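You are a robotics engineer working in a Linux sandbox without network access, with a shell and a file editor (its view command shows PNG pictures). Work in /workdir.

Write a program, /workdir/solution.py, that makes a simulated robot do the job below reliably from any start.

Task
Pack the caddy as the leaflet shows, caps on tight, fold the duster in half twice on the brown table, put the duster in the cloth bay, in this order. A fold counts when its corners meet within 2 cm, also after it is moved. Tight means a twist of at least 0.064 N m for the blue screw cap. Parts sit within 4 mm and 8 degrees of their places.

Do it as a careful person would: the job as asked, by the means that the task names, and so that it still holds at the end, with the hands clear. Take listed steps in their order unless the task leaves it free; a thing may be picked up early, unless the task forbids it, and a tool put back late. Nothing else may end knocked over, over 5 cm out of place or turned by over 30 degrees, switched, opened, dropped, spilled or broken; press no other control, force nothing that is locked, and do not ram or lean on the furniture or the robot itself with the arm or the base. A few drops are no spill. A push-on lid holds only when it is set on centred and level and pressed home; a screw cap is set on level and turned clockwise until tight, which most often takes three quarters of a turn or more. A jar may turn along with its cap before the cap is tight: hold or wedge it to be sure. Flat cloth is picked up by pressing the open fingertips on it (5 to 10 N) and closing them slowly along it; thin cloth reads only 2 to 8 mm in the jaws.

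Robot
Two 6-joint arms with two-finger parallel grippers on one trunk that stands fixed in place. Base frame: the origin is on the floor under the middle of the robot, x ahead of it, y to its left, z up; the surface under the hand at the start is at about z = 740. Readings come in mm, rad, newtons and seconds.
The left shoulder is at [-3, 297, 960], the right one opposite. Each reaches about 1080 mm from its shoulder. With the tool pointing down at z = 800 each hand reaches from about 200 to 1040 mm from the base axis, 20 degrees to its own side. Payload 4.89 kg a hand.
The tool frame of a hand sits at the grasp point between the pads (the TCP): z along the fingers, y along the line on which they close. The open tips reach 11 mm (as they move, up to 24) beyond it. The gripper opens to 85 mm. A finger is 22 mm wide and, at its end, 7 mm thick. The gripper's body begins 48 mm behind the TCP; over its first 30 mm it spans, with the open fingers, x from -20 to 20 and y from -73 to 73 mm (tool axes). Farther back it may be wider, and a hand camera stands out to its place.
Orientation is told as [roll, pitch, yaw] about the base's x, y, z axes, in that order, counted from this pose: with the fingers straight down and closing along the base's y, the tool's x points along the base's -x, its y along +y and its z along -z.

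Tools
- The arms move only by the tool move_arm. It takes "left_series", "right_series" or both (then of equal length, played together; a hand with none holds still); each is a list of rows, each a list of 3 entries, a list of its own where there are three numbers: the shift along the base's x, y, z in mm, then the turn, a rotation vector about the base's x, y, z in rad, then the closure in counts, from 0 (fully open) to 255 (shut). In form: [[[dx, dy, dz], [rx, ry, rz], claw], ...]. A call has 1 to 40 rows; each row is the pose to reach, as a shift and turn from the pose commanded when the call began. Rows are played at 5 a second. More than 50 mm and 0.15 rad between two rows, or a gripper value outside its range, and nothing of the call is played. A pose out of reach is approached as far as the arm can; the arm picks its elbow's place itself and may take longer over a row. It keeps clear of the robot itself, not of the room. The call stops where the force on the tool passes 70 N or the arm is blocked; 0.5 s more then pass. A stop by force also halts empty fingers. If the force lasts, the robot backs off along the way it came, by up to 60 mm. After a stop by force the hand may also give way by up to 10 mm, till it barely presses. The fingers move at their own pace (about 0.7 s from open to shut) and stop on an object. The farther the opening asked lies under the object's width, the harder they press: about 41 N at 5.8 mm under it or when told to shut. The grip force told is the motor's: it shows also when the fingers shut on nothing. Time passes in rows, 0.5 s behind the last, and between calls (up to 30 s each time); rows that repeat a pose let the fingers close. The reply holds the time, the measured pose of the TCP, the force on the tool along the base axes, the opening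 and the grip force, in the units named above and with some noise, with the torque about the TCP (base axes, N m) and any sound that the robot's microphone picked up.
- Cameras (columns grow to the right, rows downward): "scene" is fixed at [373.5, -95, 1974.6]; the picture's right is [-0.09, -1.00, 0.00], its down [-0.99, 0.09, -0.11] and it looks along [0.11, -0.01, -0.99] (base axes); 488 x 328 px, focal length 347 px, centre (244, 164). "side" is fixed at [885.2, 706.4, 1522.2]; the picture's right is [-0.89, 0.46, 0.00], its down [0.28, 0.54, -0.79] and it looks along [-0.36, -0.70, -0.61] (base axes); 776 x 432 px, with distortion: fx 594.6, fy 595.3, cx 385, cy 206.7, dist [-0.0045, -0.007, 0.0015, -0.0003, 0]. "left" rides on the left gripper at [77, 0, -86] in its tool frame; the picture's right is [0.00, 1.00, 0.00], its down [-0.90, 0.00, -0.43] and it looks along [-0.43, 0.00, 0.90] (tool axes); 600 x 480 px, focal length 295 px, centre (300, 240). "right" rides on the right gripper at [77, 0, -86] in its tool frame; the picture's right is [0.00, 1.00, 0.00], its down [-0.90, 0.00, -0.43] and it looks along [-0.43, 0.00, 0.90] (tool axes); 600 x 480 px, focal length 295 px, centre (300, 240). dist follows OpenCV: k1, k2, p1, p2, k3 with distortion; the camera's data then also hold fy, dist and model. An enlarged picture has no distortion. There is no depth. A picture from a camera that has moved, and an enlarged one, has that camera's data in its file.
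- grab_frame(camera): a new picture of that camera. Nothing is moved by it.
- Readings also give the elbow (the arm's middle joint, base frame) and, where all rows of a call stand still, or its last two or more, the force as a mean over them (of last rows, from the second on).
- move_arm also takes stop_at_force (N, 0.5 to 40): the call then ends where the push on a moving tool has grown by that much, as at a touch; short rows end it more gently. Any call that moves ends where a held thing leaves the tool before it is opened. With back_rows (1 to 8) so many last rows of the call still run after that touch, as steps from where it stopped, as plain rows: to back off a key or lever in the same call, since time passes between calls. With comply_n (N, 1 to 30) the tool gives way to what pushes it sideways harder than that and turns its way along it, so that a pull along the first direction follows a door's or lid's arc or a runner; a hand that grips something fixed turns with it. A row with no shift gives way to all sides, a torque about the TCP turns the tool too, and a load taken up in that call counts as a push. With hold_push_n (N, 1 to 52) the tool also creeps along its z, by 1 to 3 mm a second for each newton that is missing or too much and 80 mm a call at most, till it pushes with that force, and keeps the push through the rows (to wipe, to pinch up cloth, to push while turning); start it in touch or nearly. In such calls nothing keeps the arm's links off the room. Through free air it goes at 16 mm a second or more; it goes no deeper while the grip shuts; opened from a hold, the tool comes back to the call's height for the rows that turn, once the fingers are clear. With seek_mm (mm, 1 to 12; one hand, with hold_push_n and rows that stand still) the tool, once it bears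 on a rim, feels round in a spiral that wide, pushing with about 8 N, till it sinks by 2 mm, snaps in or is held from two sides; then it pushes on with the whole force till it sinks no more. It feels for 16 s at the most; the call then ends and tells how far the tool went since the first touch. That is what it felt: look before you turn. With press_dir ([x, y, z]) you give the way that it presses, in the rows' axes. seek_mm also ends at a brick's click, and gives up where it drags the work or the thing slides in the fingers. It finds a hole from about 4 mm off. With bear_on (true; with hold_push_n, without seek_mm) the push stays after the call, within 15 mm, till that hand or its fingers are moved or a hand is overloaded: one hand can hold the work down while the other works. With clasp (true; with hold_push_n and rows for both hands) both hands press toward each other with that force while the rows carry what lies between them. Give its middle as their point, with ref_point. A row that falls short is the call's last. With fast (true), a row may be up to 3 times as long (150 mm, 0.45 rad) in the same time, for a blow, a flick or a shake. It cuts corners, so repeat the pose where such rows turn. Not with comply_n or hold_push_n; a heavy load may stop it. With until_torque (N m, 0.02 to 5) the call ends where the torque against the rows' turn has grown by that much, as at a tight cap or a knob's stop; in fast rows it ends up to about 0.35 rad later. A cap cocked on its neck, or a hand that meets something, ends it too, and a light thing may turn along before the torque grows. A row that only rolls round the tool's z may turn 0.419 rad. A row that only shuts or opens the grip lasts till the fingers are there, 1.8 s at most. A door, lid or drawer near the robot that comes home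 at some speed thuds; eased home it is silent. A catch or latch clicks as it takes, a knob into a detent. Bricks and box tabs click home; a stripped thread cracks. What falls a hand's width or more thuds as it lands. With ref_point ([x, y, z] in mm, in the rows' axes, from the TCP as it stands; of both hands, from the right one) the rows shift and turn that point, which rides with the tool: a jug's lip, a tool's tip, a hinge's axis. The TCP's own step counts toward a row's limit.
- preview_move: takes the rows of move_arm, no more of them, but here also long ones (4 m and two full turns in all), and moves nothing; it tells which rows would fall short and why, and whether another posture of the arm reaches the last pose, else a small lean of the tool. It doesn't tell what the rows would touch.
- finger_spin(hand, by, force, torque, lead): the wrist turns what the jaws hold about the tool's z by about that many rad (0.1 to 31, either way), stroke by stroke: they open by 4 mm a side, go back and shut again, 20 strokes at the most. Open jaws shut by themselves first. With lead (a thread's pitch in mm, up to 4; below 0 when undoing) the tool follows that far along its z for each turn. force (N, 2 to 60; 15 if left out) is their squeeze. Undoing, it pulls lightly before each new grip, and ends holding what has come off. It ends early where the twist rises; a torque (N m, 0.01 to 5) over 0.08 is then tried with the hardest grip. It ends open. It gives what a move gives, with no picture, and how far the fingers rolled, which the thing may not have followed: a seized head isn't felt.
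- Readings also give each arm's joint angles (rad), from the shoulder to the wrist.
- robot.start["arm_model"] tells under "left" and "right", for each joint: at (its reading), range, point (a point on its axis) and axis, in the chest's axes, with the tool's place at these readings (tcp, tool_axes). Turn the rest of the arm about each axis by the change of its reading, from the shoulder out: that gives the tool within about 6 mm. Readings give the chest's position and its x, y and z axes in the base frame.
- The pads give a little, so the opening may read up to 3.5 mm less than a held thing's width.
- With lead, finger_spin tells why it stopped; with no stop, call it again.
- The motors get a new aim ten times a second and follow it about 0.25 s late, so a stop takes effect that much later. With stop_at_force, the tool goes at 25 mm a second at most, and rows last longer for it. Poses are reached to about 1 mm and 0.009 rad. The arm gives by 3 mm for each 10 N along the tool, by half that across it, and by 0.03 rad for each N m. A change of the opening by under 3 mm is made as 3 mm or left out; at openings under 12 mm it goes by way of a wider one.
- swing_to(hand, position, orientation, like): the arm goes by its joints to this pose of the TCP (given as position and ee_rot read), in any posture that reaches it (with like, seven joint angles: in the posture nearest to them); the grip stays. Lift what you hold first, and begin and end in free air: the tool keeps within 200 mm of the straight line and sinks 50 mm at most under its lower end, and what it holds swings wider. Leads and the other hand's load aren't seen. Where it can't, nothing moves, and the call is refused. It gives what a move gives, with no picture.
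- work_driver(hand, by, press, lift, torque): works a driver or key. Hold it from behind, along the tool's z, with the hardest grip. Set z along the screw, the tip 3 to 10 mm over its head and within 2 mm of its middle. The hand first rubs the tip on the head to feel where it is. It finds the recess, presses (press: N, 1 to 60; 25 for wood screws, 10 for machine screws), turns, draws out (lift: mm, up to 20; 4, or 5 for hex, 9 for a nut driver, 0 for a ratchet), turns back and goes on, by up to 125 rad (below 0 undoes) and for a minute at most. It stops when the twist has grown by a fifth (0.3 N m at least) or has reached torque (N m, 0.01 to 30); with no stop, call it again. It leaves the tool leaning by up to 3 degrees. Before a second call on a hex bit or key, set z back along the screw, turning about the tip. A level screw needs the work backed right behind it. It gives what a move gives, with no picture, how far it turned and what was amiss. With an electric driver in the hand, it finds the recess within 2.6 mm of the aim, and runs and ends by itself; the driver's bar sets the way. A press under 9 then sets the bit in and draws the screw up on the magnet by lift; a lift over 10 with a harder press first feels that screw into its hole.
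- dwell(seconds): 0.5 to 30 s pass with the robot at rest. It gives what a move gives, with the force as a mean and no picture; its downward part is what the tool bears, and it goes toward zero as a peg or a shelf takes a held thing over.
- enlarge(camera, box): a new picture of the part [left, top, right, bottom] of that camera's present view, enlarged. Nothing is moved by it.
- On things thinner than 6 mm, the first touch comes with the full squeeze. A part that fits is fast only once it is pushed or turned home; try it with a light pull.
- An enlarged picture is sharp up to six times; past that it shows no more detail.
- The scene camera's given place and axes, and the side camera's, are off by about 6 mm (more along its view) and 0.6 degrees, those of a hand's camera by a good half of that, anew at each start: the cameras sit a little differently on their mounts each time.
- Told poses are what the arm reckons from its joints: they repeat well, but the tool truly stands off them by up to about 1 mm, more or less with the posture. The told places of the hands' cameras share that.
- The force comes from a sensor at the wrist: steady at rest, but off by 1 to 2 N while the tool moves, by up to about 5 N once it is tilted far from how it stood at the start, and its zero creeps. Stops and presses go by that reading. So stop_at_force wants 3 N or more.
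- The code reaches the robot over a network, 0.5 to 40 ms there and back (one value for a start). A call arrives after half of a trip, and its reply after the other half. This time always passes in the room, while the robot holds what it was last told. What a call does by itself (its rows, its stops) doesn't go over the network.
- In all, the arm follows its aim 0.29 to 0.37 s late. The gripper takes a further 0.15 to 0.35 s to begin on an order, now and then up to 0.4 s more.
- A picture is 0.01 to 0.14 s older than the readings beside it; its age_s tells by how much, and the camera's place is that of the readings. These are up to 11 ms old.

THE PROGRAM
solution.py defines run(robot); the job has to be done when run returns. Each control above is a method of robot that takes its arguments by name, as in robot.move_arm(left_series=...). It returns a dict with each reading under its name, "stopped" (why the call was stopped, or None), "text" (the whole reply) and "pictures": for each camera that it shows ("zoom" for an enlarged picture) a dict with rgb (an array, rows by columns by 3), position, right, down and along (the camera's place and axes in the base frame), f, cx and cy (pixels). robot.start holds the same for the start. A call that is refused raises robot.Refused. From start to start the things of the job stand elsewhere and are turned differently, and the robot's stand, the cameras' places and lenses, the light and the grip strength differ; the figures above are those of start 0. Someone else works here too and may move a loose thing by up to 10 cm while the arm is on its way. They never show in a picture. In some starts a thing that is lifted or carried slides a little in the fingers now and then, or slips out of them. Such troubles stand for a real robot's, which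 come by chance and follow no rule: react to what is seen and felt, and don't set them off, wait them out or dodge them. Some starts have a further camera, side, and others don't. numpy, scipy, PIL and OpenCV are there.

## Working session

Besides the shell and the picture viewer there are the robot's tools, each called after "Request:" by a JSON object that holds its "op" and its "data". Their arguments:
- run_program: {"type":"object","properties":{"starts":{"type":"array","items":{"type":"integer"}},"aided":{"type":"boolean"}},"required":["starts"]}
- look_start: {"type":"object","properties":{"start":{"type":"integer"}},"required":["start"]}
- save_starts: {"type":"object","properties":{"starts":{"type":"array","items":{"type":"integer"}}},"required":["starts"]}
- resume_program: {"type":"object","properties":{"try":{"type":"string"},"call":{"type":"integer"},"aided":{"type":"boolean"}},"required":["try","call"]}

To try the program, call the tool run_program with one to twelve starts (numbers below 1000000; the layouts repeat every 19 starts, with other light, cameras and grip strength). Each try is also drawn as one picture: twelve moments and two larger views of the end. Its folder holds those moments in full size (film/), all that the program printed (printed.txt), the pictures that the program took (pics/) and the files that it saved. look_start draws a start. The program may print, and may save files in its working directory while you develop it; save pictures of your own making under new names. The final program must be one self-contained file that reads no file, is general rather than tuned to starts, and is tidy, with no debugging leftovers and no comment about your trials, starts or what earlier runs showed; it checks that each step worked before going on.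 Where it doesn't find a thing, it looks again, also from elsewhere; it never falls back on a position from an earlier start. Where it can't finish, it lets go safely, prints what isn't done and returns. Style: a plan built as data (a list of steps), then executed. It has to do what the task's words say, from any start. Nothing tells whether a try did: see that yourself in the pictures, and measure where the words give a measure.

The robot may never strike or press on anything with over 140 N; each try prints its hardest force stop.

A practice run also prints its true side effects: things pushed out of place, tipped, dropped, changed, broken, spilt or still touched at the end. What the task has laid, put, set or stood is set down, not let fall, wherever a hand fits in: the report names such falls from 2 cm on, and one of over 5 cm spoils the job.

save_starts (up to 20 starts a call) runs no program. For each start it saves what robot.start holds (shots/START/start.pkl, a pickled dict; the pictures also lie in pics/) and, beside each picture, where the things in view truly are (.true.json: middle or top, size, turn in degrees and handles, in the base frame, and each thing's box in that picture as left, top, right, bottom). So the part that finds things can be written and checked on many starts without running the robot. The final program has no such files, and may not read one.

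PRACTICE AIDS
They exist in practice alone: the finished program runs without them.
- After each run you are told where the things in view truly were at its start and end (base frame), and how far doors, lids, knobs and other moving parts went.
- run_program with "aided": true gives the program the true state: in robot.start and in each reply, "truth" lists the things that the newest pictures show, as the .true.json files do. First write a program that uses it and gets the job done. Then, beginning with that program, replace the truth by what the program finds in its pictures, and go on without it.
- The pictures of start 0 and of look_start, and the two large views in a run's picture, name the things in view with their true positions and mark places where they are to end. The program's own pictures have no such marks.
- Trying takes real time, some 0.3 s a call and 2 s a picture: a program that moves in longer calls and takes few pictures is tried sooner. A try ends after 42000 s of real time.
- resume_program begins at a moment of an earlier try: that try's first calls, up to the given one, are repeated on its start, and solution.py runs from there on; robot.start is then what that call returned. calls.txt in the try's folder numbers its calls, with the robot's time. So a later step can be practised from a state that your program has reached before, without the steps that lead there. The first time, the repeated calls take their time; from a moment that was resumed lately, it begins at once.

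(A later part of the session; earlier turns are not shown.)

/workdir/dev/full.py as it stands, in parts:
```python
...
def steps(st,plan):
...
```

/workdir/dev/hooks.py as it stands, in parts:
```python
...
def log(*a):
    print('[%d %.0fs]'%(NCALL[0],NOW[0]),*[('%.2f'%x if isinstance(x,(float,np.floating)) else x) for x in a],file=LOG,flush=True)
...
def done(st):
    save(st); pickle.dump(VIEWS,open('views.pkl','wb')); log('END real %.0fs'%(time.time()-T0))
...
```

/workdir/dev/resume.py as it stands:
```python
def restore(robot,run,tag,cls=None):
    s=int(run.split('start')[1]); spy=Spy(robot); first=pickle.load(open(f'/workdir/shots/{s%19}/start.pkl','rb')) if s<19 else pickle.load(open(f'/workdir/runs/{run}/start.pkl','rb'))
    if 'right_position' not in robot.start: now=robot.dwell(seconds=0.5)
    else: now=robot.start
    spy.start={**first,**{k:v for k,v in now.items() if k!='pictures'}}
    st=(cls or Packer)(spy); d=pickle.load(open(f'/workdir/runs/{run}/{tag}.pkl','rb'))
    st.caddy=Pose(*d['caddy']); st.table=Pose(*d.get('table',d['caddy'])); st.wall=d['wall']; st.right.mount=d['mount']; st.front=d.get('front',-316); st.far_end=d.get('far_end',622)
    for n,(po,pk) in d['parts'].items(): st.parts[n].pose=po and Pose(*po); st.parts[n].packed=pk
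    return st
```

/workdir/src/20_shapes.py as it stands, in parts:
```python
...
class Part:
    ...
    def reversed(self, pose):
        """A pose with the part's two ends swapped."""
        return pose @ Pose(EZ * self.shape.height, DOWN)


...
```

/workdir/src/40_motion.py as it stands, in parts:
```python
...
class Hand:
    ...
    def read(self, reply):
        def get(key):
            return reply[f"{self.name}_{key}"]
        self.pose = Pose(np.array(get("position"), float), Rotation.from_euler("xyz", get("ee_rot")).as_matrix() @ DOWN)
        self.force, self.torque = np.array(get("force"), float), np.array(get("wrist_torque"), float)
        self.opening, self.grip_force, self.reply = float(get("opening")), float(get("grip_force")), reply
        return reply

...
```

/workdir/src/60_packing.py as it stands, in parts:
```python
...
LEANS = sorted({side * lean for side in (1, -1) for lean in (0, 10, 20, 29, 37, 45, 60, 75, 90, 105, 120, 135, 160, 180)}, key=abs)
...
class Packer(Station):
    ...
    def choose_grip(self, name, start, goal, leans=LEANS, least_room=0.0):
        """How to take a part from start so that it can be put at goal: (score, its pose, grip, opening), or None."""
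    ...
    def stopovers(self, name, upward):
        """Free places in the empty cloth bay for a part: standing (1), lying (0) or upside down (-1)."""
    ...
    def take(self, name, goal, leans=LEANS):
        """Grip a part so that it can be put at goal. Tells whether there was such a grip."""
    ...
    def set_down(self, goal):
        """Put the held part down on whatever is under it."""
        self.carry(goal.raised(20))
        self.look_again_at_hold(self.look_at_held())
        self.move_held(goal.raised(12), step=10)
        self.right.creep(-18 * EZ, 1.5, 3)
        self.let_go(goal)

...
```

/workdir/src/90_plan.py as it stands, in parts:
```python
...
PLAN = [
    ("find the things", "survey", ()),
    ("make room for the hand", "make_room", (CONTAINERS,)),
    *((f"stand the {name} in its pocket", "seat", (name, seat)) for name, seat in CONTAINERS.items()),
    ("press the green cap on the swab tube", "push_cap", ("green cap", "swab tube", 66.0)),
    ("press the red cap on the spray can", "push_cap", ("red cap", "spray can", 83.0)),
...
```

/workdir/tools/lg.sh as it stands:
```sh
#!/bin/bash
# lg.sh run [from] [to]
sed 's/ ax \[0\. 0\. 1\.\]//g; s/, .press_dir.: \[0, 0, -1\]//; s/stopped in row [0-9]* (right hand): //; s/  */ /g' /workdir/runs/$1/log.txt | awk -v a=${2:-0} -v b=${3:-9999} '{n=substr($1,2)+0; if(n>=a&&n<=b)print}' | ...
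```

```bash
cd /workdir && cat src/70_duster.py
```

```text
# -------------------------------------------------------------------------------------- duster

SIDE = 323.0       # of the open duster
PRESS = 7.0        # of the fingertips on the cloth
OVERHANG = 18.0    # the duster's near edge is slid this far over the table's, so that a finger gets under its corners
HOOK_BITE = 25.0   # this much of a corner lies on the lower finger
CLOTH_FELT = 1.2   # jaws that are told to shut read more than this with cloth in them
LAY_TILT = 50.0    # of the tool, when it lays a corner down from the side
FIRST_FOLD_SHORT = (42.0, 60.0)  # the left and the right pinch open this far short of the near edge, as the hem unrolls
TOW_HEIGHT = 70.0                # of the held corners on their way to the bay
TOW_END = (42.0, -68.0, 14.0)    # where they are let go, from the middle of the bay's floor


@dataclass
class Sheet:
    """The duster as seen from above: its outline on the table, and its four outermost corners."""
    view: View
    outline: np.ndarray
    near_left: np.ndarray
    near_right: np.ndarray
    far_right: np.ndarray
    far_left: np.ndarray

    @classmethod
    def of(cls, view, outline, table):
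        yaw = (cv2.minAreaRect(table.into(outline)[:, :2].astype(np.float32))[2] + 45) % 90 - 45
        return cls(view, outline, *(outline[np.argmax(outline @ table.R @ heading(yaw + a))] for a in (135, -135, -45, 45)))

    @property
    def corners(self):
        return np.array([self.near_left, self.near_right, self.far_right, self.far_left])

    @property
    def middle(self):
        return self.corners.mean(axis=0)

    @property
    def ahead(self):
        return (self.far_left + self.far_right - self.near_left - self.near_right) / 2

    @property
    def leftward(self):
        return (self.far_left + self.near_left - self.far_right - self.near_right) / 2

    def measures(self, depth, width):
        """Whether it is about so deep and wide."""
        return abs(norm(self.ahead) - depth) < 28 and abs(norm(self.leftward) - width) < 28

    def edge(self, point, outward):
        """Where a finger's track through a point leaves the cloth."""
        offsets = self.outline - point
        on_track = np.abs(offsets @ np.cross(EZ, outward)) < PAD_HALF_WIDTH
        return point + outward * (offsets[on_track] @ outward).max()

    def misfit(self, view):
        """The share of the outline at which a picture shows bare table inside it, or cloth outside it."""
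        inward = 14 * unit(self.middle - self.outline)
        inside, outside = self.outline + inward, self.outline - inward
        seen = view.sees(inside) & view.sees(outside)
        wrong = view.shows("brown", inside) | view.shows("yellow", outside) & view.shows("yellow", outside + 25 * EZ)
        return wrong[seen].sum() / max(seen.sum(), 100)


def area_of(outline):
    return cv2.contourArea(outline[:, :2].astype(np.float32))


def play_together(hands, series, **options):
    reply = hands[0].robot.move_arm(**{hand.name + "_series": rows for hand, rows in zip(hands, series)}, **options)
    for hand in hands:
        hand.read(reply)
    return reply["stopped"]


def together(hands, paths, **options):
    """Take one hand or both along paths of equal length, 40 poses at most."""
    stopped = play_together(hands, [hand.rows(path) for hand, path in zip(hands, paths)], **options)
    if stopped and "left the tool" in stopped:  # the cloth has dropped off a finger: go on from the nearest pose
        first = int(np.argmin([norm(pose.p - hands[0].pose.p) for pose in paths[0]]))
        stopped = play_together(hands, [hand.rows(path[first:]) for hand, path in zip(hands, paths)], **options)
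    if stopped or any(norm((hand.pose.p - path[-1].p)[:2]) > 12 for hand, path in zip(hands, paths)):
        raise Failed(f"the hands did not get there: {stopped or 'out of reach'}")


def shift_together(hands, shift, step, rest=0):
    count = max(1, math.ceil(1.5 * norm(shift) / step))
    shares = np.r_[smooth(np.arange(1, count + 1) / count), np.ones(rest)]
    together(hands, [[hand.pose.shifted(s * shift) for s in shares] for hand in hands])


def camera_toward(direction):
    """Tool pointing down, with its camera on the side of a level direction."""
    return np.c_[direction, np.cross(-EZ, direction), -EZ]


def on_pad(point, R, opening):
    """The tool's pose with the tip of the pad of its lower finger at a point."""
    return Pose(point - R @ (0, -math.copysign(opening / 2, R[2, 1]), finger_reach(opening)), R)


def fingertips(hand):
    return hand.pose.out(EZ * finger_reach(hand.opening))


def move_upper_fingers(hands, tips, tools, openings):
    """Take the jaws through their openings, keeping the lower pads where they are."""
    play_together(hands, [[hand.rows([on_pad(tip, R, max(w, 4))])[0][:2] + [hand.counts(w)] for w in widths]
                          for hand, tip, R, widths in zip(hands, tips, tools, openings)])
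    for hand, widths in zip(hands, openings):
        hand.claw = hand.counts(widths[-1])


def check_cloth_held(hands):
    if min(hand.opening for hand in hands) < CLOTH_FELT:
        raise Failed("the duster is not in the jaws")


class Folder(Packer):
    """Folds the duster and lays it in the cloth bay.

    A pressed duster slides on the table with all its layers. So it is slid to where the hands can
    get at it: first square to the table, then twice with its loose corners over the front edge.
    """

    def __init__(self, robot):
        super().__init__(robot)
        self.hands = [self.left, self.right]
        self.duster_at = None  # where the duster's middle should be by now

    @property
    def bay(self):
        return self.caddy @ Pose(CADDY.BAY)

    @property
    def lane(self):
        """The table's y at which both hands have the same room, kept clear of the caddy and of the table's end."""
        return float(np.clip(self.table.into((self.table.p[0] + self.front, 0, 0))[1], 360, self.far_end - 160))

    # ---- looking

    def duster_outline(self, view, height):
        """The outline of the largest yellow thing on the table in a picture, taken to be so high, or None."""
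        mask = cv2.morphologyEx(view.mask("yellow").astype(np.uint8), cv2.MORPH_OPEN, np.ones((3, 3), np.uint8))
        mask = cv2.morphologyEx(mask, cv2.MORPH_CLOSE, np.ones((5, 5), np.uint8))
        outlines = [view.on_level(contour[:, 0] + 0.5, self.table_z + height) - EZ * height
                    for contour in cv2.findContours(mask, cv2.RETR_EXTERNAL, cv2.CHAIN_APPROX_NONE)[0]]
        return max((x for x in outlines if area_of(x) > 70 ** 2 and self.on_table(x.mean(axis=0), 0)), key=area_of, default=None)

    def spot_duster(self):
        """The duster's rough place from the camera overhead, or else the middle of the table's free part."""
        outline = self.duster_outline(View(self.robot.grab_frame(camera="scene")["pictures"]["scene"]), 1.0)
        if outline is None:
            return self.table.out((self.front + 0.75 * SIDE, (CADDY.HALF_Y + self.far_end) / 2, 0))
        return (outline.min(axis=0) + outline.max(axis=0)) / 2

    def overlook(self, points):
        """Poses of the right hand, the nearest first, from which its camera sees all these points."""
        middle, poses = points.mean(axis=0), []
        for height, back, yaw, lean in itertools.product(range(260, 480, 30), range(-120, 121, 30), (0, 35, -35), (8, 20, -5)):
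            R = self.table.R @ tool_axes(yaw, lean)
            pose = Pose(middle + EZ * height + back * unit(R[:, 0] * (1, 1, 0)), R)
            view = self.right.view_from(pose)
            if view.sees(points).all():
                poses.append((height + 0.8 * norm((view.eye - middle)[:2]) + abs(yaw), pose))
        poses = [pose for _, pose in sorted(poses, key=lambda option: option[0])]
        return [pose for pose, room in zip(poses, self.clearance(self.right, poses, 85.0)) if room > 15] if poses else []

    def find_duster(self, depth, width, height):
        """Measure the duster from above, expecting it to be so deep, wide and high. Looks again from elsewhere if need be."""
        for margin in (35, 50, 70, 20, 5, 100):
            if self.duster_at is None:
                self.duster_at = self.spot_duster()
            u, v = depth / 2 + margin, width / 2 + margin
            ring = [(-u, -v, 0), (u, -v, 0), (u, v, 0), (-u, v, 0)]
            border = stack([line(a, b, 12) for a, b in zip(ring, ring[1:] + ring[:1])])[0]
            poses = self.overlook(Pose(self.duster_at, self.table.R).out(border))
            if not poses:
                continue
            self.travel(poses[0], opening=85, rest=3)
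            view = self.right.look()
            outline = self.duster_outline(view, height)
            self.duster_at = None if outline is None else (outline.min(axis=0) + outline.max(axis=0)) / 2
            if outline is not None and view.sees(outline + 4 * unit(outline - self.duster_at) + EZ * height).all():
                return Sheet.of(view, outline, self.table)
        raise Failed("the duster was not found")

    def check_in_place(self, sheet):
        if sheet.misfit(self.right.look()) > 0.3:
            raise Failed("the duster has been moved")

    # ---- sliding

    def touch_down(self, sheet, grips, opening):
        """Press the fingertips on the cloth. The grips are (hand, the point between its tips, tool axes)."""
        hands = [hand for hand, _, _ in grips]
        for hand, point, R in reversed(grips):
            self.travel(Pose(point - R[:, 2] * finger_reach(opening) + EZ * 76, R), opening, hand, rest=0)
        self.check_in_place(sheet)
        shift_together(hands, -70 * EZ, 25, rest=2)
        for _ in range(3):
            together(hands, [[hand.pose] * 6 for hand in hands], hold_push_n=PRESS, press_dir=[0, 0, -1])
            if min(hand.force[2] for hand in hands) > PRESS - 2:
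                break
        return hands

    def two_grips(self, middle, reach):
        """Grips for both hands, so far to either side of a point: the left hand's is the way of reach."""
        return [(hand, middle + side * reach, camera_toward(side * unit(reach))) for hand, side in zip(self.hands, (1, -1))]

    def corner_grip(self, sheet, corner):
        """A grip for the right hand's open jaws, on the diagonal from a corner of the twice folded duster."""
        inward = unit(sheet.middle - corner)
        return [(self.right, corner + 95 * inward + 8 * EZ, camera_toward(np.cross(EZ, inward)))]

    def slide(self, sheet, grips, angle, shift):
        """Press on the cloth, turn it about its middle and shift it, never letting it hang far over the edge."""
        hands = self.touch_down(sheet, grips, 85.0 if len(grips) == 1 else 0.0)
        count, paths = min(39, math.ceil((norm(shift) + 130 * abs(angle)) / 7) + 2), [[] for _ in hands]
        for share in np.r_[smooth(np.arange(1, count + 1) / count), 1]:
            spin = turn(EZ * angle * share)
            nearest = self.table.into((sheet.corners - sheet.middle) @ spin.T + sheet.middle + share * shift)[:, 0].min()
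            aside = self.table.R[:, 0] * max(0.0, self.front - OVERHANG - 7 - nearest)
            for hand, path in zip(hands, paths):
                path.append(hand.pose.turned(spin, sheet.middle).shifted(share * shift + aside))
        together(hands, paths, hold_push_n=PRESS)
        shift_together(hands, 90 * EZ, 25)
        self.duster_at = sheet.middle + shift
        if self.left in hands:
            self.park_left()

    def slide_to_front(self, sheet, grips, edge, overhang, lane):
        """Slide the duster until an edge (its left end first) runs along the table's front edge, its middle at y = lane."""
        if CADDY.floor(self.caddy.into(sheet.middle)) > 0:
            raise Failed("the duster lies on the caddy")
        along = self.table.R.T @ (edge[0] - edge[1])
        angle, goal = math.atan2(along[0], along[1]), self.table.out((self.front - overhang, lane, 0))
        self.slide(sheet, grips, angle, goal - turn(EZ * angle) @ (np.mean(edge, axis=0) - sheet.middle) - sheet.middle)

    def line_up(self, size, grips_for, overhang, lane, tolerances):
        """Slide the duster until its two near corners overhang as asked, within tolerances. Gives it as seen then."""
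        for slack in (1, 1, 1.3, 1.6, 2):
            sheet = self.find_duster(*size)
            if not sheet.measures(*size[:2]):
                raise Failed("the duster does not lie as it should")
            near = self.table.into(sheet.corners[:2])
            if (np.abs(self.front - near[:, 0] - overhang) < slack * np.array(tolerances)).all() and abs(near[:, 1].mean() - lane) < 25:
                return sheet
            self.slide_to_front(sheet, grips_for(sheet), sheet.corners[:2], overhang, lane)
        raise Failed("the duster could not be lined up with the table's edge")

    # ---- the first fold

    def measure_table_end(self):
        sheet = self.find_duster(SIDE + 30, SIDE + 30, 1.0)
        self.far_end = self.table_edge([sheet.view], self.front + np.arange(20.0, 400, 8), np.arange(200.0, 800, 2), 1)

    def pinch(self, sheet, edges, way):
        """Pinch up the cloth at two points of its edge. The inner finger stays put while the outer one pushes the hem in."""
        opening, outside, across = 36.0, 3.0, np.cross(way, EZ)
        self.touch_down(sheet, [(hand, edge + way * (opening / 2 - outside), camera_toward(side * across))
                                for hand, edge, side in zip(self.hands, edges, (1, -1))], opening)
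        claws = np.r_[np.linspace(self.left.claw, 255, 9)[1:], 255, 255]
        rows = [[(way * min(i / 7, 1) * (opening / 2 + 1)).tolist(), [0, 0, 0], int(claw)] for i, claw in enumerate(claws)]
        play_together(self.hands, [rows, rows], hold_push_n=PRESS, press_dir=[0, 0, -1])
        self.left.claw = self.right.claw = 255
        check_cloth_held(self.hands)

    def first_fold(self):
        """Fold the far half onto the near half."""
        hands, inset, height = self.hands, 62.0, 16.0
        sheet = self.line_up((SIDE, SIDE, 1.0), lambda s: self.two_grips(s.middle - 0.42 * s.ahead, 0.33 * s.leftward),
                             -8, self.far_end - SIDE / 2 - 28, (12, 12))
        across = unit(sheet.far_left - sheet.far_right)
        way = np.cross(EZ, across)
        edges = [sheet.edge(point, -way) for point in (sheet.far_left - inset * across, sheet.far_right + inset * across)]
        places = [sheet.edge(point - 4 * across, way)
                  for point in (sheet.near_left - inset * across, sheet.near_right + inset * across)]
        self.pinch(sheet, edges, way)
        paths = []
        for hand, place, short in zip(hands, places, FIRST_FOLD_SHORT):
            shift = place - way * short + EZ * height - fingertips(hand)
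            paths.append([hand.pose.shifted(shift * smooth(t) + EZ * 100 * math.sin(math.pi * t) ** 0.9)
                          for t in np.linspace(0, 1, 24)[1:]])
        together(hands, paths)
        self.left.claw = self.right.claw = Hand.counts(16)
        shift_together(hands, 0 * EZ, 1, rest=4)
        shift_together(hands, 45 * way, 7, rest=1)
        shift_together(hands, 90 * EZ, 35)
        self.duster_at = sheet.middle - sheet.ahead / 4
        self.park_left()
        if not self.find_duster(SIDE / 2, SIDE, 4).measures(SIDE / 2, SIDE):
            raise Failed("the first fold did not come out right")

    # ---- the second fold

    def turn_strip(self):
        """Slide the once folded duster round, so that its left end overhangs the table's front edge."""
        sheet = self.find_duster(SIDE / 2, SIDE, 4)
        if norm(sheet.leftward) > norm(sheet.ahead):
            grips = self.two_grips(sheet.middle, 0.37 * sheet.leftward)
            self.slide_to_front(sheet, grips, (sheet.far_left, sheet.near_left), OVERHANG, self.lane)

    def hook_poses(self, hand, hem, rolls, suits):
        """Tool axes, opening, and the way of the lower fingertip under a near corner, from the hand's own side."""
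        options, inward = [], hand.inward
        for tilt, yaw, lean in itertools.product(range(30, 51, 5), (-20, -10, 0, 5, 10), (0, 5, 10, 15, 25)):
            R, depth = self.table.R @ tool_axes(inward * yaw, lean, inward * tilt), HOOK_BITE * math.cos(math.radians(tilt))
            opening = min(85.0, (depth + 22) / abs(R[2, 1]))
            tool, fingers = on_pad(np.zeros(3), self.table.R.T @ R, opening), finger_points(opening)
            balls = np.vstack([np.c_[fingers, np.zeros(len(fingers))], gripper_balls(opening)])
            for out in range(10, 22):
                if (box_distance(tool.out(balls[:, :3]), (out, -999, -999), (999, 999, depth)) - balls[:, 3]).min() > 1.5:
                    under = HOOK_BITE * math.sin(math.radians(tilt)) + 2
                    tips = self.table.out([(self.front - out, hem + inward * v, z) for v, z in (
                        (-18, 50), (-18, -depth), (under, -depth), (HOOK_BITE + 2, 1.5 + 0.2 * lean))])
                    options.append((tilt - 2 * out - 1.5 * lean - 0.6 * abs(yaw), R, opening, tips))
                    break
        for (_, R, opening, tips), roll in itertools.product(sorted(options, key=lambda option: -option[0]), rolls):
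            R = R @ turn(EZ * inward * math.radians(roll))
            poses = [on_pad(tip, R, opening) for tip in tips] + [on_pad(tips[-1], R, 4)]
            if hand.posture(np.array([pose.p for pose in poses]), np.array([R] * len(poses)))[2].all() and suits(hand, tips[-1], R):
                return R, opening, tips
        raise Failed("the hand cannot get under the duster")

    def hook(self, hands, sheet, rolls=(0,), suits=lambda hand, tip, R: True):
        """Put one finger of each hand under the overhanging corner on its side, and shut the other finger on it."""
        outline = self.table.into(sheet.outline)
        hems = [hand.inward * (hand.inward * outline[outline[:, 0] < self.front + 5, 1]).min() for hand in hands]
        tools, openings, ways = zip(*(self.hook_poses(hand, hem, rolls, suits) for hand, hem in zip(hands, hems)))
        for hand, R, opening, tips in reversed(list(zip(hands, tools, openings, ways))):
            self.travel(on_pad(tips[0], R, opening), opening, hand, rest=0)
            hand.go(on_pad(tips[1], R, opening).raised(self.table_z + 8 - tips[1][2]), step=20)
            if hand.creep(on_pad(tips[1], R, opening).p - hand.pose.p, 4, 8):
                self.front -= 3
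                raise Failed("a finger has met the table's edge")
        shares = np.r_[np.linspace(1, 2, 8), np.linspace(2, 3, 7)[1:], 3]
        together(hands, [[on_pad(np.array([np.interp(s, range(4), c) for c in tips.T]), R, opening) for s in shares]
                         for R, opening, tips in zip(tools, openings, ways)])
        move_upper_fingers(hands, [tips[-1] for tips in ways], tools, [np.r_[np.linspace(w, 0, 9)[1:], 0, 0] for w in openings])
        check_cloth_held(hands)

    def roll_over(self, hand, start, R, goal):
        """Poses that carry a corner, held from the side, in an arc to its place, turning it upside down."""
        ahead, roll = self.table.R[:, 0], hand.inward * math.pi * EZ
        mirrored = (np.eye(3) - 2 * np.outer(ahead, ahead)) @ R @ np.diag([1, -1, 1])
        closing = self.table.R @ tool_axes(0, 0, hand.inward * LAY_TILT)[:, 1]
        last = swing(mirrored[:, 1], np.sign(mirrored[:, 1] @ closing) * closing) @ mirrored
        rest, bulge = rotvec(last @ (R @ turn(roll)).T), 100 * EZ + 3 * hand.inward * self.table.R[:, 1]
        return [on_pad(start + (goal - start) * smooth(t) + bulge * math.sin(math.pi * t) ** 0.9,
                       turn(t * rest) @ R @ turn(t * roll), 0) for t in np.linspace(0, 1, 33)[1:]]

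    def second_fold(self):
        """Fold the near half of the strip onto the far half, holding its end from both sides."""
        hands, (ahead, left, _) = self.hands, self.table.R.T
        sheet = self.line_up((SIDE, SIDE / 2, 4), lambda s: self.two_grips(s.middle, -0.37 * s.ahead), OVERHANG, self.lane, (3.5, 3.5))
        ends = {self.left: (sheet.near_left, sheet.far_left), self.right: (sheet.near_right, sheet.far_right)}

        def place(hand, tip):
            near, far = ends[hand]
            offset = (tip - near) * (1, 1, 0)
            return far + offset - ahead * (2 * offset @ ahead + 16) + 13 * EZ

        def suits(hand, tip, R):
            return self.clearance(hand, self.roll_over(hand, tip, R, place(hand, tip)), 4.0).min() > 4

        self.hook(hands, sheet, (-180, 0, -170, -160), suits)
        goals = [place(hand, fingertips(hand)) for hand in hands]
        goals[0] = goals[1] + unit(goals[0] - goals[1]) * (norm(fingertips(self.left) - fingertips(self.right)) - 9)
        paths = [self.roll_over(hand, fingertips(hand), hand.pose.R, goal) for hand, goal in zip(hands, goals)]
        together(hands, [path[:25] for path in paths])
        together(hands, [path[25:] + path[-1:] for path in paths])
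        tools = [path[-1].R for path in paths]
        move_upper_fingers(hands, goals, tools, [(8, 14, 20, 20, 20)] * 2)
        together(hands, [[on_pad(goal + s * (8 * EZ - 45 * hand.inward * left), R, 20) for s in np.linspace(0, 1, 9)[1:]]
                         for hand, goal, R in zip(hands, goals, tools)])
        shift_together(hands, 90 * EZ, 35)
        self.duster_at = sheet.middle + sheet.ahead / 4
        self.park_left()
        if not self.find_duster(SIDE / 2, SIDE / 2, 4).measures(SIDE / 2, SIDE / 2):
            raise Failed("the second fold did not come out right")

    # ---- into the bay

    def turn_square(self):
        """Slide the folded duster round, so that its loose corners overhang the table's front edge."""
        sheet = self.find_duster(SIDE / 2, SIDE / 2, 4)
        edge = (sheet.near_right, sheet.far_right)
        self.slide_to_front(sheet, self.corner_grip(sheet, sheet.far_right), edge, OVERHANG + 4, self.lane + 40)

    def tow(self):
        """Draw the duster by its held corners along the bay's diagonal, into the bay's far right corner."""
        hand, bay = self.right, self.bay
        start, end = hand.pose.out(EZ * finger_reach(0)), bay.out(TOW_END)
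        controls = np.array([start, bay.out((self.table.into(start)[0] + 10, 75, 0)), end - bay.R @ (160, -160, 0), end])
        t = np.linspace(0, 1, 400)[:, None]
        curve = sum(math.comb(3, i) * t ** i * (1 - t) ** (3 - i) * point for i, point in enumerate(controls))
        along = np.r_[0, np.cumsum(np.linalg.norm(np.diff(curve, axis=0), axis=1))]
        curve[:, 2] = np.interp(along, (0, 70, along[-1] - 90, along[-1]), (start[2], *[self.table_z + TOW_HEIGHT] * 2, end[2]))
        ends = [bay.R @ tool_axes(yaw, -lean) for lean in range(0, 36, 5) for yaw in (90, 75, 60)]
        room = self.clearance(hand, [on_pad(end, R, 0) for R in ends], 0.0)
        last, poses = ends[int(np.argmax(np.minimum(room, 8)))], []
        for s in smooth(np.linspace(0, 1, 65)[1:]) * along[-1]:
            upright = turn(smooth(min(s / 100, 1)) * rotvec(self.table.R @ DOWN @ hand.pose.R.T)) @ hand.pose.R
            R = turn(smooth(np.clip((s - 40) / (0.6 * along[-1]), 0, 1)) * rotvec(last @ DOWN.T @ self.table.R.T)) @ upright
            poses.append(on_pad(curve[np.searchsorted(along, s - 1e-6)], R, 0))
        together([hand], [poses[:40]])
        together([hand], [poses[40:] + poses[-1:]])

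    def stow_duster(self):
        """Take the duster by its four corners, and lay it in the cloth bay."""
        hand = self.right
        if not self.caddy_in_place(self.look_from(*CADDY_VIEWS[0]), self.things()):
            self.find_caddy_again()
        self.hook([hand], self.line_up((SIDE / 2, SIDE / 2, 4), lambda s: self.corner_grip(s, s.near_right),
                                       OVERHANG + 4, self.lane + 40, (15, 3.5)))
        self.tow()
        hand.set_opening(36)
        hand.go(hand.pose.shifted(self.bay.R @ (10, 0, 25)), step=6)
        hand.go(hand.pose.raised(130))
        self.duster_at = self.bay.p

    def settle_duster(self):
        """Slide the duster to the middle of the bay, if it reaches onto the rim."""
        for _ in range(3):
            sheet = self.find_duster(SIDE / 2, SIDE / 2, 10)
            outline = self.bay.into(sheet.outline) * (1, 1, 0)
            if np.abs(outline).max() < 104:
                return
            if CADDY.floor(self.caddy.into(sheet.middle)) == 0:
                break
            shift = self.bay.R @ (outline.min(axis=0) + outline.max(axis=0)) / -2
            self.slide(sheet, [(self.right, sheet.middle + 14 * EZ, self.bay.R @ DOWN)], 0.0, shift)
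        raise Failed("the duster does not lie within the bay")

    def recover(self):
        """After a step has gone wrong: let go of the cloth, or put down the part that is held, and get clear."""
        if self.table is None:
            return
        if not self.held:
            for hand in self.hands:
                hand.set_opening(max(hand.opening, 20.0))
            self.park_left()
        super().recover()
```

```bash
cd /workdir && cat > dev/r2.py <<'E'
def run(robot):
    R,T=open('/workdir/dev/where').read().split()[:2]
    st=restore(robot,R,T,Folder)
    try:
        for k,n in enumerate(('green cap','red cap','blue cap')):
            p=st.parts[n]; ok=False
            lying=st.stopovers(n,0); lying+= [p.reversed(s) for s in lying]
            for so in lying:
                inv=[i for i in st.stopovers(n,-1) if st.choose_grip(n,so,i,LEANS,2.0)]
                if inv and st.take(n,so):
                    st.set_down(so); log('SET lying')
                    if st.take(n,inv[0]): st.set_down(inv[0]); log('SET inverted',n); ok=True
                    break
            if not ok: log('CANNOT',n)
            st.parts[n].pose=None
            steps(st,PLAN[7+k:8+k])
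    except Exception as e: log('CRASH',traceback.format_exc()); print('CRASH',repr(e)[:200])
    finally: done(st)
E
./mk2.sh 049_start22 state_094 7 10 r2; cat mk.sh mk2.sh dev/full.py
```

```text
loads ['press the green cap on the swab tube', 'press the red cap on the spray can', 'screw the blue cap on the dropper bottle']
#!/bin/bash
# dev build: mk.sh <entry>
cd /workdir; cat src/[1-9]*.py dev/hooks.py dev/tr.py dev/resume.py dev/$1.py > solution.py; mkdir -p /tmp/ld; cd /tmp/ld; python -c "import runpy; runpy.run_path('/workdir/solution.py')['run']; print('loads')"
#!/bin/bash
# resume build: mk2.sh run state lo hi [entry]
cd /workdir; echo "$1 $2 $3 $4" > dev/where; cat src/[1-9]*.py dev/hooks.py dev/tr.py dev/resume.py dev/full.py dev/${5:-r1}.py > solution.py; mkdir -p /tmp/ld; cd /tmp/ld; python -c "import runpy; g=runpy.run_path('/workdir/solution.py'); print('loads',[p[0] for p in g['PLAN'][$3:$4]])"
import json,glob,traceback
def corners(): return np.array(TRUE['duster']['own_corners'])
def layout():
    for s in range(19):
        for f in glob.glob(f'/workdir/shots/{s}/pics/*.true.json'):
            d=json.load(open(f))
            for t in (d if isinstance(d,list) else d.get('things',d)):
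                if t['name']=='duster' and 'duster' in TRUE and np.abs(np.array(t['own_corners'])-corners()).max()<2.5: return s
def show(st,tag):
    if 'duster' not in TRUE: return log('##',tag)
    c=corners(); d=c[:,None]-c; D=TRUE['duster']
    log('##',tag,'3d %.0f'%np.linalg.norm(d,axis=-1).max(),'c1',st.table.into(c[1]).round().astype(int).tolist(),'rel',(c[[2,3,0]]-c[1]).round().astype(int).tolist(),'top',int(D['top_z']),'open',D['lies_open'],'w',st.right.opening)
wrap_after(Folder,'find_duster',lambda s,r,*a: show(s,'seen %dx%d'%(norm(r.ahead),norm(r.leftward))))
wrap_after(Folder,'hook_poses',lambda s,r,*a: log('hook',a[1],'z',r[0][:,2],'x',r[0][:,0],r[1],s.table.into(r[2][2])))
wrap_after(Folder,'hook',lambda s,r,*a: log('hooked',s.left.opening,s.right.opening))
wrap_after(Folder,'pinch',lambda s,r,*a: log('pinched',s.left.opening,s.right.opening))
wrap_after(Folder,'tow',lambda s,r,*a: pk('towed'))
wrap_after(Folder,'measure_table_end',lambda s,r,*a: log('far_end',s.far_end,'front',s.front,'lane',s.lane))
wrap_after(Sheet,'misfit',lambda s,r,*a: log('misfit',float(r)))
ST=[None]
def pk(tag):
    st=ST[0]
    if 'duster' not in TRUE: return log('P',tag,'w',st.left.opening,st.right.opening)
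    st.right.look(); c=st.table.into(corners()); f=lambda p:'(%d,%d,%d)'%tuple(np.round(p))
    log('P',tag,'c1',f(c[1]),'rel',*[f(c[i]-c[1]) for i in(2,3,0)],'3d %.0f'%np.linalg.norm(c[:,None]-c,axis=-1).max(),'R',f(st.table.into(fingertips(st.right))-c[1]),'w',st.left.opening,st.right.opening,'Fy %.1f'%st.right.force[1],'x',st.left.pose.R[0,0],st.right.pose.R[0,0])
_m=move_upper_fingers
def move_upper_fingers(hands,tips,tools,openings):
    if len(openings[0])==5: pk('down')
    return _m(hands,tips,tools,openings)
def quick(st):
    st.find_caddy(); st.calibrate_camera(); st.wall=-257; st.front=-315
    for n,p in st.parts.items():
        t=TRUE.get(TN[n])
        if t and p.stands: p.pose=Pose(np.r_[t['centre'][:2],740.])
def save2(st):
    save(st,'state_%03d'%NCALL[0]); pickle.dump(dict(duster_at=st.duster_at),open('duster_%03d.pkl'%NCALL[0],'wb'))
def variant(s):
    V=eval(open('/workdir/dev/variant').read()).get(s,{}); log('layout',s,V)
    for k,v in V.items():
        globals()[k]=v
def steps(st,plan):
    ST[0]=st
    for what,m,a in plan:
        for k in range(ATTEMPTS):
            try:
                log('=====',what); getattr(st,m)(*a); save2(st); break
            except (Failed,ValueError,st.robot.Refused) as e:
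                log('FAILED',e,'' if isinstance(e,Failed) else traceback.format_exc()); print('FAILED',what,e)
                try: st.recover()
                except (Failed,ValueError,st.robot.Refused) as e: log('RECOVER FAILED',e)
        else:
            log('GAVE UP',what)
            if 'duster' in what or m=='survey': return
        if m=='survey': report(st)
    if 'duster' in TRUE: log('## end',st.bay.into(TRUE['duster']['centre']))
def run(robot):
    st=Folder(Spy(robot)); variant(layout())
    try: steps(st,PLAN)
    except Exception as e: log('CRASH',traceback.format_exc()); print('CRASH',repr(e)[:200])
    finally: done(st)
```

Request:
{"op": "resume_program", "data": {"try": "049_start22", "call": 94, "aided": true}}

```text
start 22: the program ran to its end; ended at 244 s after 13 calls; force stops 0; side effects: none; picture: runs/055_start22/film.png
truly, at the start (base frame, mm): dropper bottle middle [615.0, -258.0, 785.0], turned -92.0 degrees; red spray can middle [586.0, -331.0, 793.0], turned -90.0 degrees; dust blower middle [604.0, -444.0, 796.0], turned -102.0 degrees; polish jar middle [602.0, -536.0, 764.0], turned -87.0 degrees; swab tube middle [499.0, -617.0, 778.0], turned -28.0 degrees; soft dusting brush middle [486.0, -509.0, 759.0], turned 0.0 degrees; stiff flux brush middle [522.0, -509.0, 759.0], turned 0.0 degrees; blue screw cap middle [699.0, -194.0, 750.0], turned -167.0 degrees; red snap cap middle [510.0, -319.0, 755.0], turned 51.0 degrees; green push cap middle [527.0, -398.0, 748.0], turned 42.0 degrees; duster middle [707.0, -5.0, 741.0], its own corners [[530.0, 153.0, 742.0], [550.0, -170.0, 741.0], [873.0, -156.0, 741.0], [853.0, 166.0, 741.0]], 100% lying open; brown table top [794.0, -220.0, 740.0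], turned -90.0 degrees; cloth bay top [759.0, -333.0, 746.0], turned -90.0 degrees; brush rest middle [505.0, -494.0, 749.0], turned -90.0 degrees; label middle [702.0, 325.0, 815.0], turned -90.0 degrees; label feeder middle [745.0, 325.0, 777.0], turned -90.0 degrees
truly, at the end (base frame, mm): dropper bottle middle [692.0, -478.0, 791.0], turned -92.0 degrees; red spray can middle [691.0, -551.0, 799.0], turned -90.0 degrees; dust blower middle [759.0, -478.0, 802.0], turned -102.0 degrees; polish jar middle [759.0, -550.0, 770.0], turned -87.0 degrees; swab tube middle [827.0, -549.0, 784.0], turned -28.0 degrees; soft dusting brush middle [486.0, -509.0, 759.0], turned 0.0 degrees; stiff flux brush middle [522.0, -509.0, 759.0], turned 0.0 degrees; blue screw cap middle [699.0, -194.0, 750.0], turned -167.0 degrees; red snap cap middle [510.0, -319.0, 755.0], turned 51.0 degrees; green push cap middle [749.0, -326.0, 763.0], turned 45.0 degrees; duster middle [707.0, -5.0, 741.0], its own corners [[530.0, 153.0, 742.0], [550.0, -170.0, 741.0], [873.0, -156.0, 741.0], [853.0, 166.0, 741.0]], 100% lying open; brown table top [794.0, -220.0, 740.0], turned -90.0 degrees; cloth bay top [759.0, -333.0, 746.0], turned -90.0 degrees; teal caddy middle [759.0, -410.0, 766.0], turned -90.0 degrees; cleaning kit leaflet middle [999.0, -317.0, 873.0], turned -90.0 degrees; brush rest middle [505.0, -494.0, 749.0], turned -90.0 degrees
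truly, parts that move: mailer right front ear turns from 90 (shut) to 0 (open) degrees: -0 at the start, -0 to -0 on the way, -0 at the end
CRASH Failed('no free way for the hand')
```

```bash
cd /workdir && W=200 tools/lg.sh 055_start22 | tail -50
```

```text
[3 224s] refine green cap score 1.00 err [-0.71 1.16 0.04] t0
[3 224s] hollowness 0.00
[5 226s] move_arm {'stop_at_force': 5} -> [ 519. -388.2 767.7] F [-0.9 -0.6 2.1] Tz 0.20 w 54.00
[7 230s] held green cap w 34.40 tool P([ 519. -388. 768.7] ax [ 0.46 -0.54 -0.7 ]) hold P([12.32 0. 28.3 ] ax [-0.71 -0. -0.7 ]) err [-0.62 1.23 0.04] t0
[9 236s] held green cap w 34.40 tool P([ 765.2 -339.5 794. ] ax [-0.5 0.5 -0.71]) hold P([10.59 -0.07 30.04] ax [-0.71 -0. -0.7 ]) err [ 0.56 0.11 -0.87] t90
[9 236s] hold green cap P([ 744.93 -319.2 780.15] ax [ 0.7 -0.71 -0. ]) err [ 0.56 0.11 -0.87] t90
[11 240s] move_arm {'stop_at_force': 3} -> TOUCH lies on the row's line, as far along as the tool got [ 765.7 -338.7 776. ] F [0.6 2.5 0.9] Tz 0.13 w 34.40
[13 244s] SET lying
[13 244s] CRASH Traceback (most recent call last):
 File "solution.py", line 2275, in run
 if st.take(n,inv[0]): st.set_down(inv[0]); log('SET inverted',n); ok=True
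 ~~~~~~~^^^^^^^^^^
 File "solution.py", line 1278, in take
 self.travel(tool.raised(rise), opening, rest=3)
 ~~~~~~~~~~~^^^^^^^^^^^^^^^^^^^^^^^^^^^^^^^^^^^^
 File "solution.py", line 897, in travel
 stopped = hand.go(*self.route(hand, hand.pose, goal, max(hand.opening, opening or 0)), opening=opening, rest=rest, step=45)
 ~~~~~~~~~~^^^^^^^^^^^^^^^^^^^^^^^^^^^^^^^^^^^^^^^^^^^^^^^^^^^^^^^^
 File "solution.py", line 891, in route
 raise Failed("no free way for the hand")
<run_path>.Failed: no free way for the hand

[13 244s] END real 30s
```

```bash
cd /workdir && cat dev/lib.py dev/resume.py dev/hooks.py dev/tr.py; tail -5 runs/055_start22/calls.txt | cut -c1-300
```

```text
import sys,pickle,time,glob; sys.path.insert(0,'/workdir/tools'); from truth import truth; from mont import mont
exec(''.join(open(f).read() for f in sorted(glob.glob('/workdir/src/[1-8]*.py'))))
np.set_printoptions(precision=2,suppress=True,linewidth=170)
TN={'dropper bottle':'dropper bottle','spray can':'red spray can','dust blower':'dust blower','polish jar':'polish jar','swab tube':'swab tube','blue cap':'blue screw cap','red cap':'red snap cap','green cap':'green push cap','blue brush':'soft dusting brush','black brush':'stiff flux brush'}
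class Obj: pass
def station(s):
    r=Obj(); r.start=pickle.load(open(f'/workdir/shots/{s%19}/start.pkl','rb')); return Station(r)
def mkview(d,mount=None):
    p=dict(d); p['rgb']=cv2.imdecode(d['rgb'],1)
    v=View(p,np.zeros(6) if mount is None else mount,d['hand'] and Pose(*d['hand']),d['w'])
    if mount is None: v.camera=Pose(*d['cam']); v.eye=v.camera.p
    v.call=d['call']; return v
def views(run,mount=None):
    return {k:mkview(d,mount) for k,d in pickle.load(open(f'/workdir/runs/{run}/views.pkl','rb')).items()}
def load(run,tag='state'):
    st=station(int(run.split('start')[1])); d=pickle.load(open(f'/workdir/runs/{run}/{tag}.pkl','rb'))
    st.caddy=Pose(*d['caddy']); st.table=Pose(*d.get('table',d['caddy'])); st.wall=d['wall']; st.right.mount=d['mount']
    for n,(po,pk) in d['parts'].items():
        if n in st.parts: st.parts[n].pose=po and Pose(*po); st.parts[n].packed=pk
    return st
def draw(v,items,scale=1.0):
    im=cv2.resize(v.rgb,None,fx=scale,fy=scale,interpolation=cv2.INTER_CUBIC); im=(255*(im/255.)**.75).astype(np.uint8)
    for sh,po in items:
        for u in v.project(visible_contour(v,sh,po,())[0])*scale: cv2.circle(im,(int(u[0]),int(u[1])),1,(0,255,255),-1)
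    return im
def load2(run,tag='state'):
    s=int(run.split('start')[1]); r=Obj(); r.start=pickle.load(open(f'/workdir/runs/{run}/start.pkl','rb')); st=Folder(r)
    d=pickle.load(open(f'/workdir/runs/{run}/{tag}.pkl','rb'))
    st.caddy=Pose(*d['caddy']); st.table=Pose(*d['table']); st.wall=d['wall']; st.front=d['front']; st.far_end=d['far_end']; st.right.mount=d['mount']
    for n,(po,pk) in d['parts'].items(): st.parts[n].pose=po and Pose(*po); st.parts[n].packed=pk
    return st
def state_at(run,n): return [f for f in sorted(glob.glob(f'/workdir/runs/{run}/state_*.pkl')) if int(f[-7:-4])<=n][-1].split('/')[-1][:-4]
def restore(robot,run,tag,cls=None):
    s=int(run.split('start')[1]); spy=Spy(robot); first=pickle.load(open(f'/workdir/shots/{s%19}/start.pkl','rb')) if s<19 else pickle.load(open(f'/workdir/runs/{run}/start.pkl','rb'))
    if 'right_position' not in robot.start: now=robot.dwell(seconds=0.5)
    else: now=robot.start
    spy.start={**first,**{k:v for k,v in now.items() if k!='pictures'}}
    st=(cls or Packer)(spy); d=pickle.load(open(f'/workdir/runs/{run}/{tag}.pkl','rb'))
    st.caddy=Pose(*d['caddy']); st.table=Pose(*d.get('table',d['caddy'])); st.wall=d['wall']; st.right.mount=d['mount']; st.front=d.get('front',-316); st.far_end=d.get('far_end',622)
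    for n,(po,pk) in d['parts'].items(): st.parts[n].pose=po and Pose(*po); st.parts[n].packed=pk
    return st

# ======================= development hooks (not part of the final program)
import pickle, time, functools, os
np.set_printoptions(precision=2,suppress=True,linewidth=170)
TN={'dropper bottle':'dropper bottle','spray can':'red spray can','dust blower':'dust blower','polish jar':'polish jar','swab tube':'swab tube','blue cap':'blue screw cap','red cap':'red snap cap','green cap':'green push cap','blue brush':'soft dusting brush','black brush':'stiff flux brush'}
LOG=open('log.txt','w'); TRUE={}; NCALL=[0]; NOW=[0.0]; T0=time.time(); DUMP=[]
def log(*a):
    print('[%d %.0fs]'%(NCALL[0],NOW[0]),*[('%.2f'%x if isinstance(x,(float,np.floating)) else x) for x in a],file=LOG,flush=True)
class Spy:
    def __init__(s,r):
        pickle.dump(r.start,open('start.pkl','wb')); s.r=r; s.start=r.start; s.Refused=r.Refused; s.note(r.start)
    def note(s,r):
        for t in r.get('truth') or []: TRUE[t['name']]=t
        NOW[0]=r.get('time_s',NOW[0])
    def __getattr__(s,n):
        def call(**k):
            r=getattr(s.r,n)(**k); NCALL[0]+=1; s.note(r)
            opts={a:b for a,b in k.items() if 'series' not in a and a not in('camera','box')}
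            extra=[l for l in r['text'].split('\n') if l and not l.startswith(('left_','right_','chest','time_s','right joints','left joints','taken','stopped','head pan')) and 'times; it has' not in l]
            if opts or r['stopped'] or extra:
                h='left' if 'left_series' in k and 'right_series' not in k else 'right'
                log('   ',n,opts,'->',(r['stopped'] or '').replace('the force on the tool changed by as much as was asked; the commanded pose now','TOUCH')[:110],extra or '',*([np.array(r[h+'_position']),'F',np.array(r[h+'_force']),'Tz',r[h+'_wrist_torque'][2],'w',r[h+'_opening']] if h+'_position' in r else []))
            return r
        return call
def brief(x):
    if isinstance(x,Pose): return 'P(%s ax %s)'%(x.p,x.axis)
    if isinstance(x,(float,np.floating)): return '%.2f'%x
    if isinstance(x,(tuple,list)): return '('+', '.join(brief(y) for y in x[:6])+')'
    if isinstance(x,View): return 'view'
    if isinstance(x,(Hand,Station,Lathe,Caddy,Part)): return getattr(x,'name','.')
    return str(x)[:90]
def trace(cls,*names):
    for n in names:
        def wrap(f,n=n):
            @functools.wraps(f)
            def g(*a,**k):
                t=time.process_time()
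                try: r=f(*a,**k)
                except Exception as e: log(n,[x for x in a if isinstance(x,str)],'RAISED',repr(e)); raise
                nm=[x for x in a if isinstance(x,str)]; tr=TRUE.get(TN.get(nm[0])) if nm else None
                log(n,*nm,'->',brief(r),('true %s t%s'%(tr['centre'],tr['tilt']) if tr else ''),'(%.1fs)'%(time.process_time()-t) if time.process_time()-t>1 else '')
                return r
            return g
        if cls is None: globals()[n]=wrap(globals()[n])
        else: setattr(cls,n,wrap(getattr(cls,n)))
def vdict(v):
    return dict(rgb=cv2.imencode('.png',v.rgb)[1],position=v.told.p,right=v.told.R[:,0],down=v.told.R[:,1],along=v.told.R[:,2],f=v.focal[0],cx=v.centre[0],cy=v.centre[1],cam=(v.camera.p,v.camera.R),hand=v.hand and (v.hand.p,v.hand.R),w=v.opening,call=getattr(v,'call',0),corners=TRUE.get('duster',{}).get('own_corners'))
VIEWS={}
_vi=View.__init__
def _init(s,*a,**k):
    _vi(s,*a,**k); s.call=NCALL[0]; VIEWS[s.call]=vdict(s)
View.__init__=_init
_fit=fit
def fit(views,shape,pose,freedoms,others=(),pivot=None):
    r=_fit(views,shape,pose,freedoms,others,pivot)
    if len(views)==1 and views[0].focal[0]>296:
        v=views[0]; im=(255*(v.rgb/255.)**.75).astype(np.uint8)
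        for u in v.project(visible_contour(v,shape,r[0],others)[0]): cv2.circle(im,(int(u[0]),int(u[1])),1,(0,255,255),-1)
        cv2.putText(im,'q%.2f'%r[1],(5,470),0,.6,(255,255,0),2); cv2.imwrite('fit_%03d_%s.jpg'%(v.call,'c' if shape is CADDY else '%d'%getattr(shape,'shape',shape).height),im[...,::-1])
    return r
def save(st,tag='state'):
    pickle.dump(dict(caddy=st.caddy and (st.caddy.p,st.caddy.R),table=st.table and (st.table.p,st.table.R),wall=st.wall,front=st.front,far_end=st.far_end,mount=st.right.mount,parts={n:(p.pose and (p.pose.p,p.pose.R),p.packed) for n,p in st.parts.items()}),open(tag+'.pkl','wb'))
def done(st):
    save(st); pickle.dump(VIEWS,open('views.pkl','wb')); log('END real %.0fs'%(time.time()-T0))
def report(st):
    log('caddy',st.caddy.p,'yaw',math.degrees(rotvec(st.caddy.R)[2]),'wall',st.wall,'mount',st.right.mount,'true bay',TRUE.get('cloth bay',{}).get('top'))
    for n,p in st.parts.items():
        t=TRUE.get(TN[n]); c=None if p.pose is None else p.pose.out(EZ*p.shape.height/2)
        log('  ',n,c,'err',None if c is None or not t else c-t['centre'])
trace(Station,'find_again','find_caddy_again'); trace(Packer,'confirm','press_on','tighten','recover','stop_over')
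def wrap_after(cls,n,f):
    o=getattr(cls,n)
    def g(s,*a,**k):
        r=o(s,*a,**k); f(s,r,*a); return r
    setattr(cls,n,g)
def tru(s,n,po):
    t=TRUE.get(TN[n]); return '%s t%s'%(po.out(EZ*s.parts[n].shape.height/2)-t['centre'],t['tilt']) if t else None
wrap_after(Packer,'look_again_at_hold',lambda s,r,*a: log('   hold',s.held,brief(s.right.pose@s.hold),'err',tru(s,s.held,s.right.pose@s.hold)))
wrap_after(Station,'follow_caddy',lambda s,r,*a: log('   caddy',s.caddy.p))
wrap_after(Packer,'note_hold',lambda s,r,*a: log('   held',s.held,'w',s.right.opening,'tool',brief(s.right.pose),'hold',brief(s.hold),'err',tru(s,s.held,s.right.pose@s.hold)))
wrap_after(Packer,'lower_onto',lambda s,r,*a: log('   lowered: above',s.above(a[0])))
wrap_after(Station,'gone',lambda s,r,*a: r and log('   GONE',r))
wrap_after(Station,'caddy_in_place',lambda s,r,*a: r or log('   CADDY NOT IN PLACE'))
wrap_after(Station,'refine',lambda s,r,*a: len(a[1])==1 and log('   refine',a[0],'score',r[1],'err',tru(s,a[0],r[0])))
_ho=hollowness
def hollowness(*a):
    r=_ho(*a); log('   hollowness',r); return r
103 236.3 s enlarge
104 237.3 s move_arm
105 240.1 s move_arm
106 242.2 s move_arm
107 243.8 s move_arm
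```

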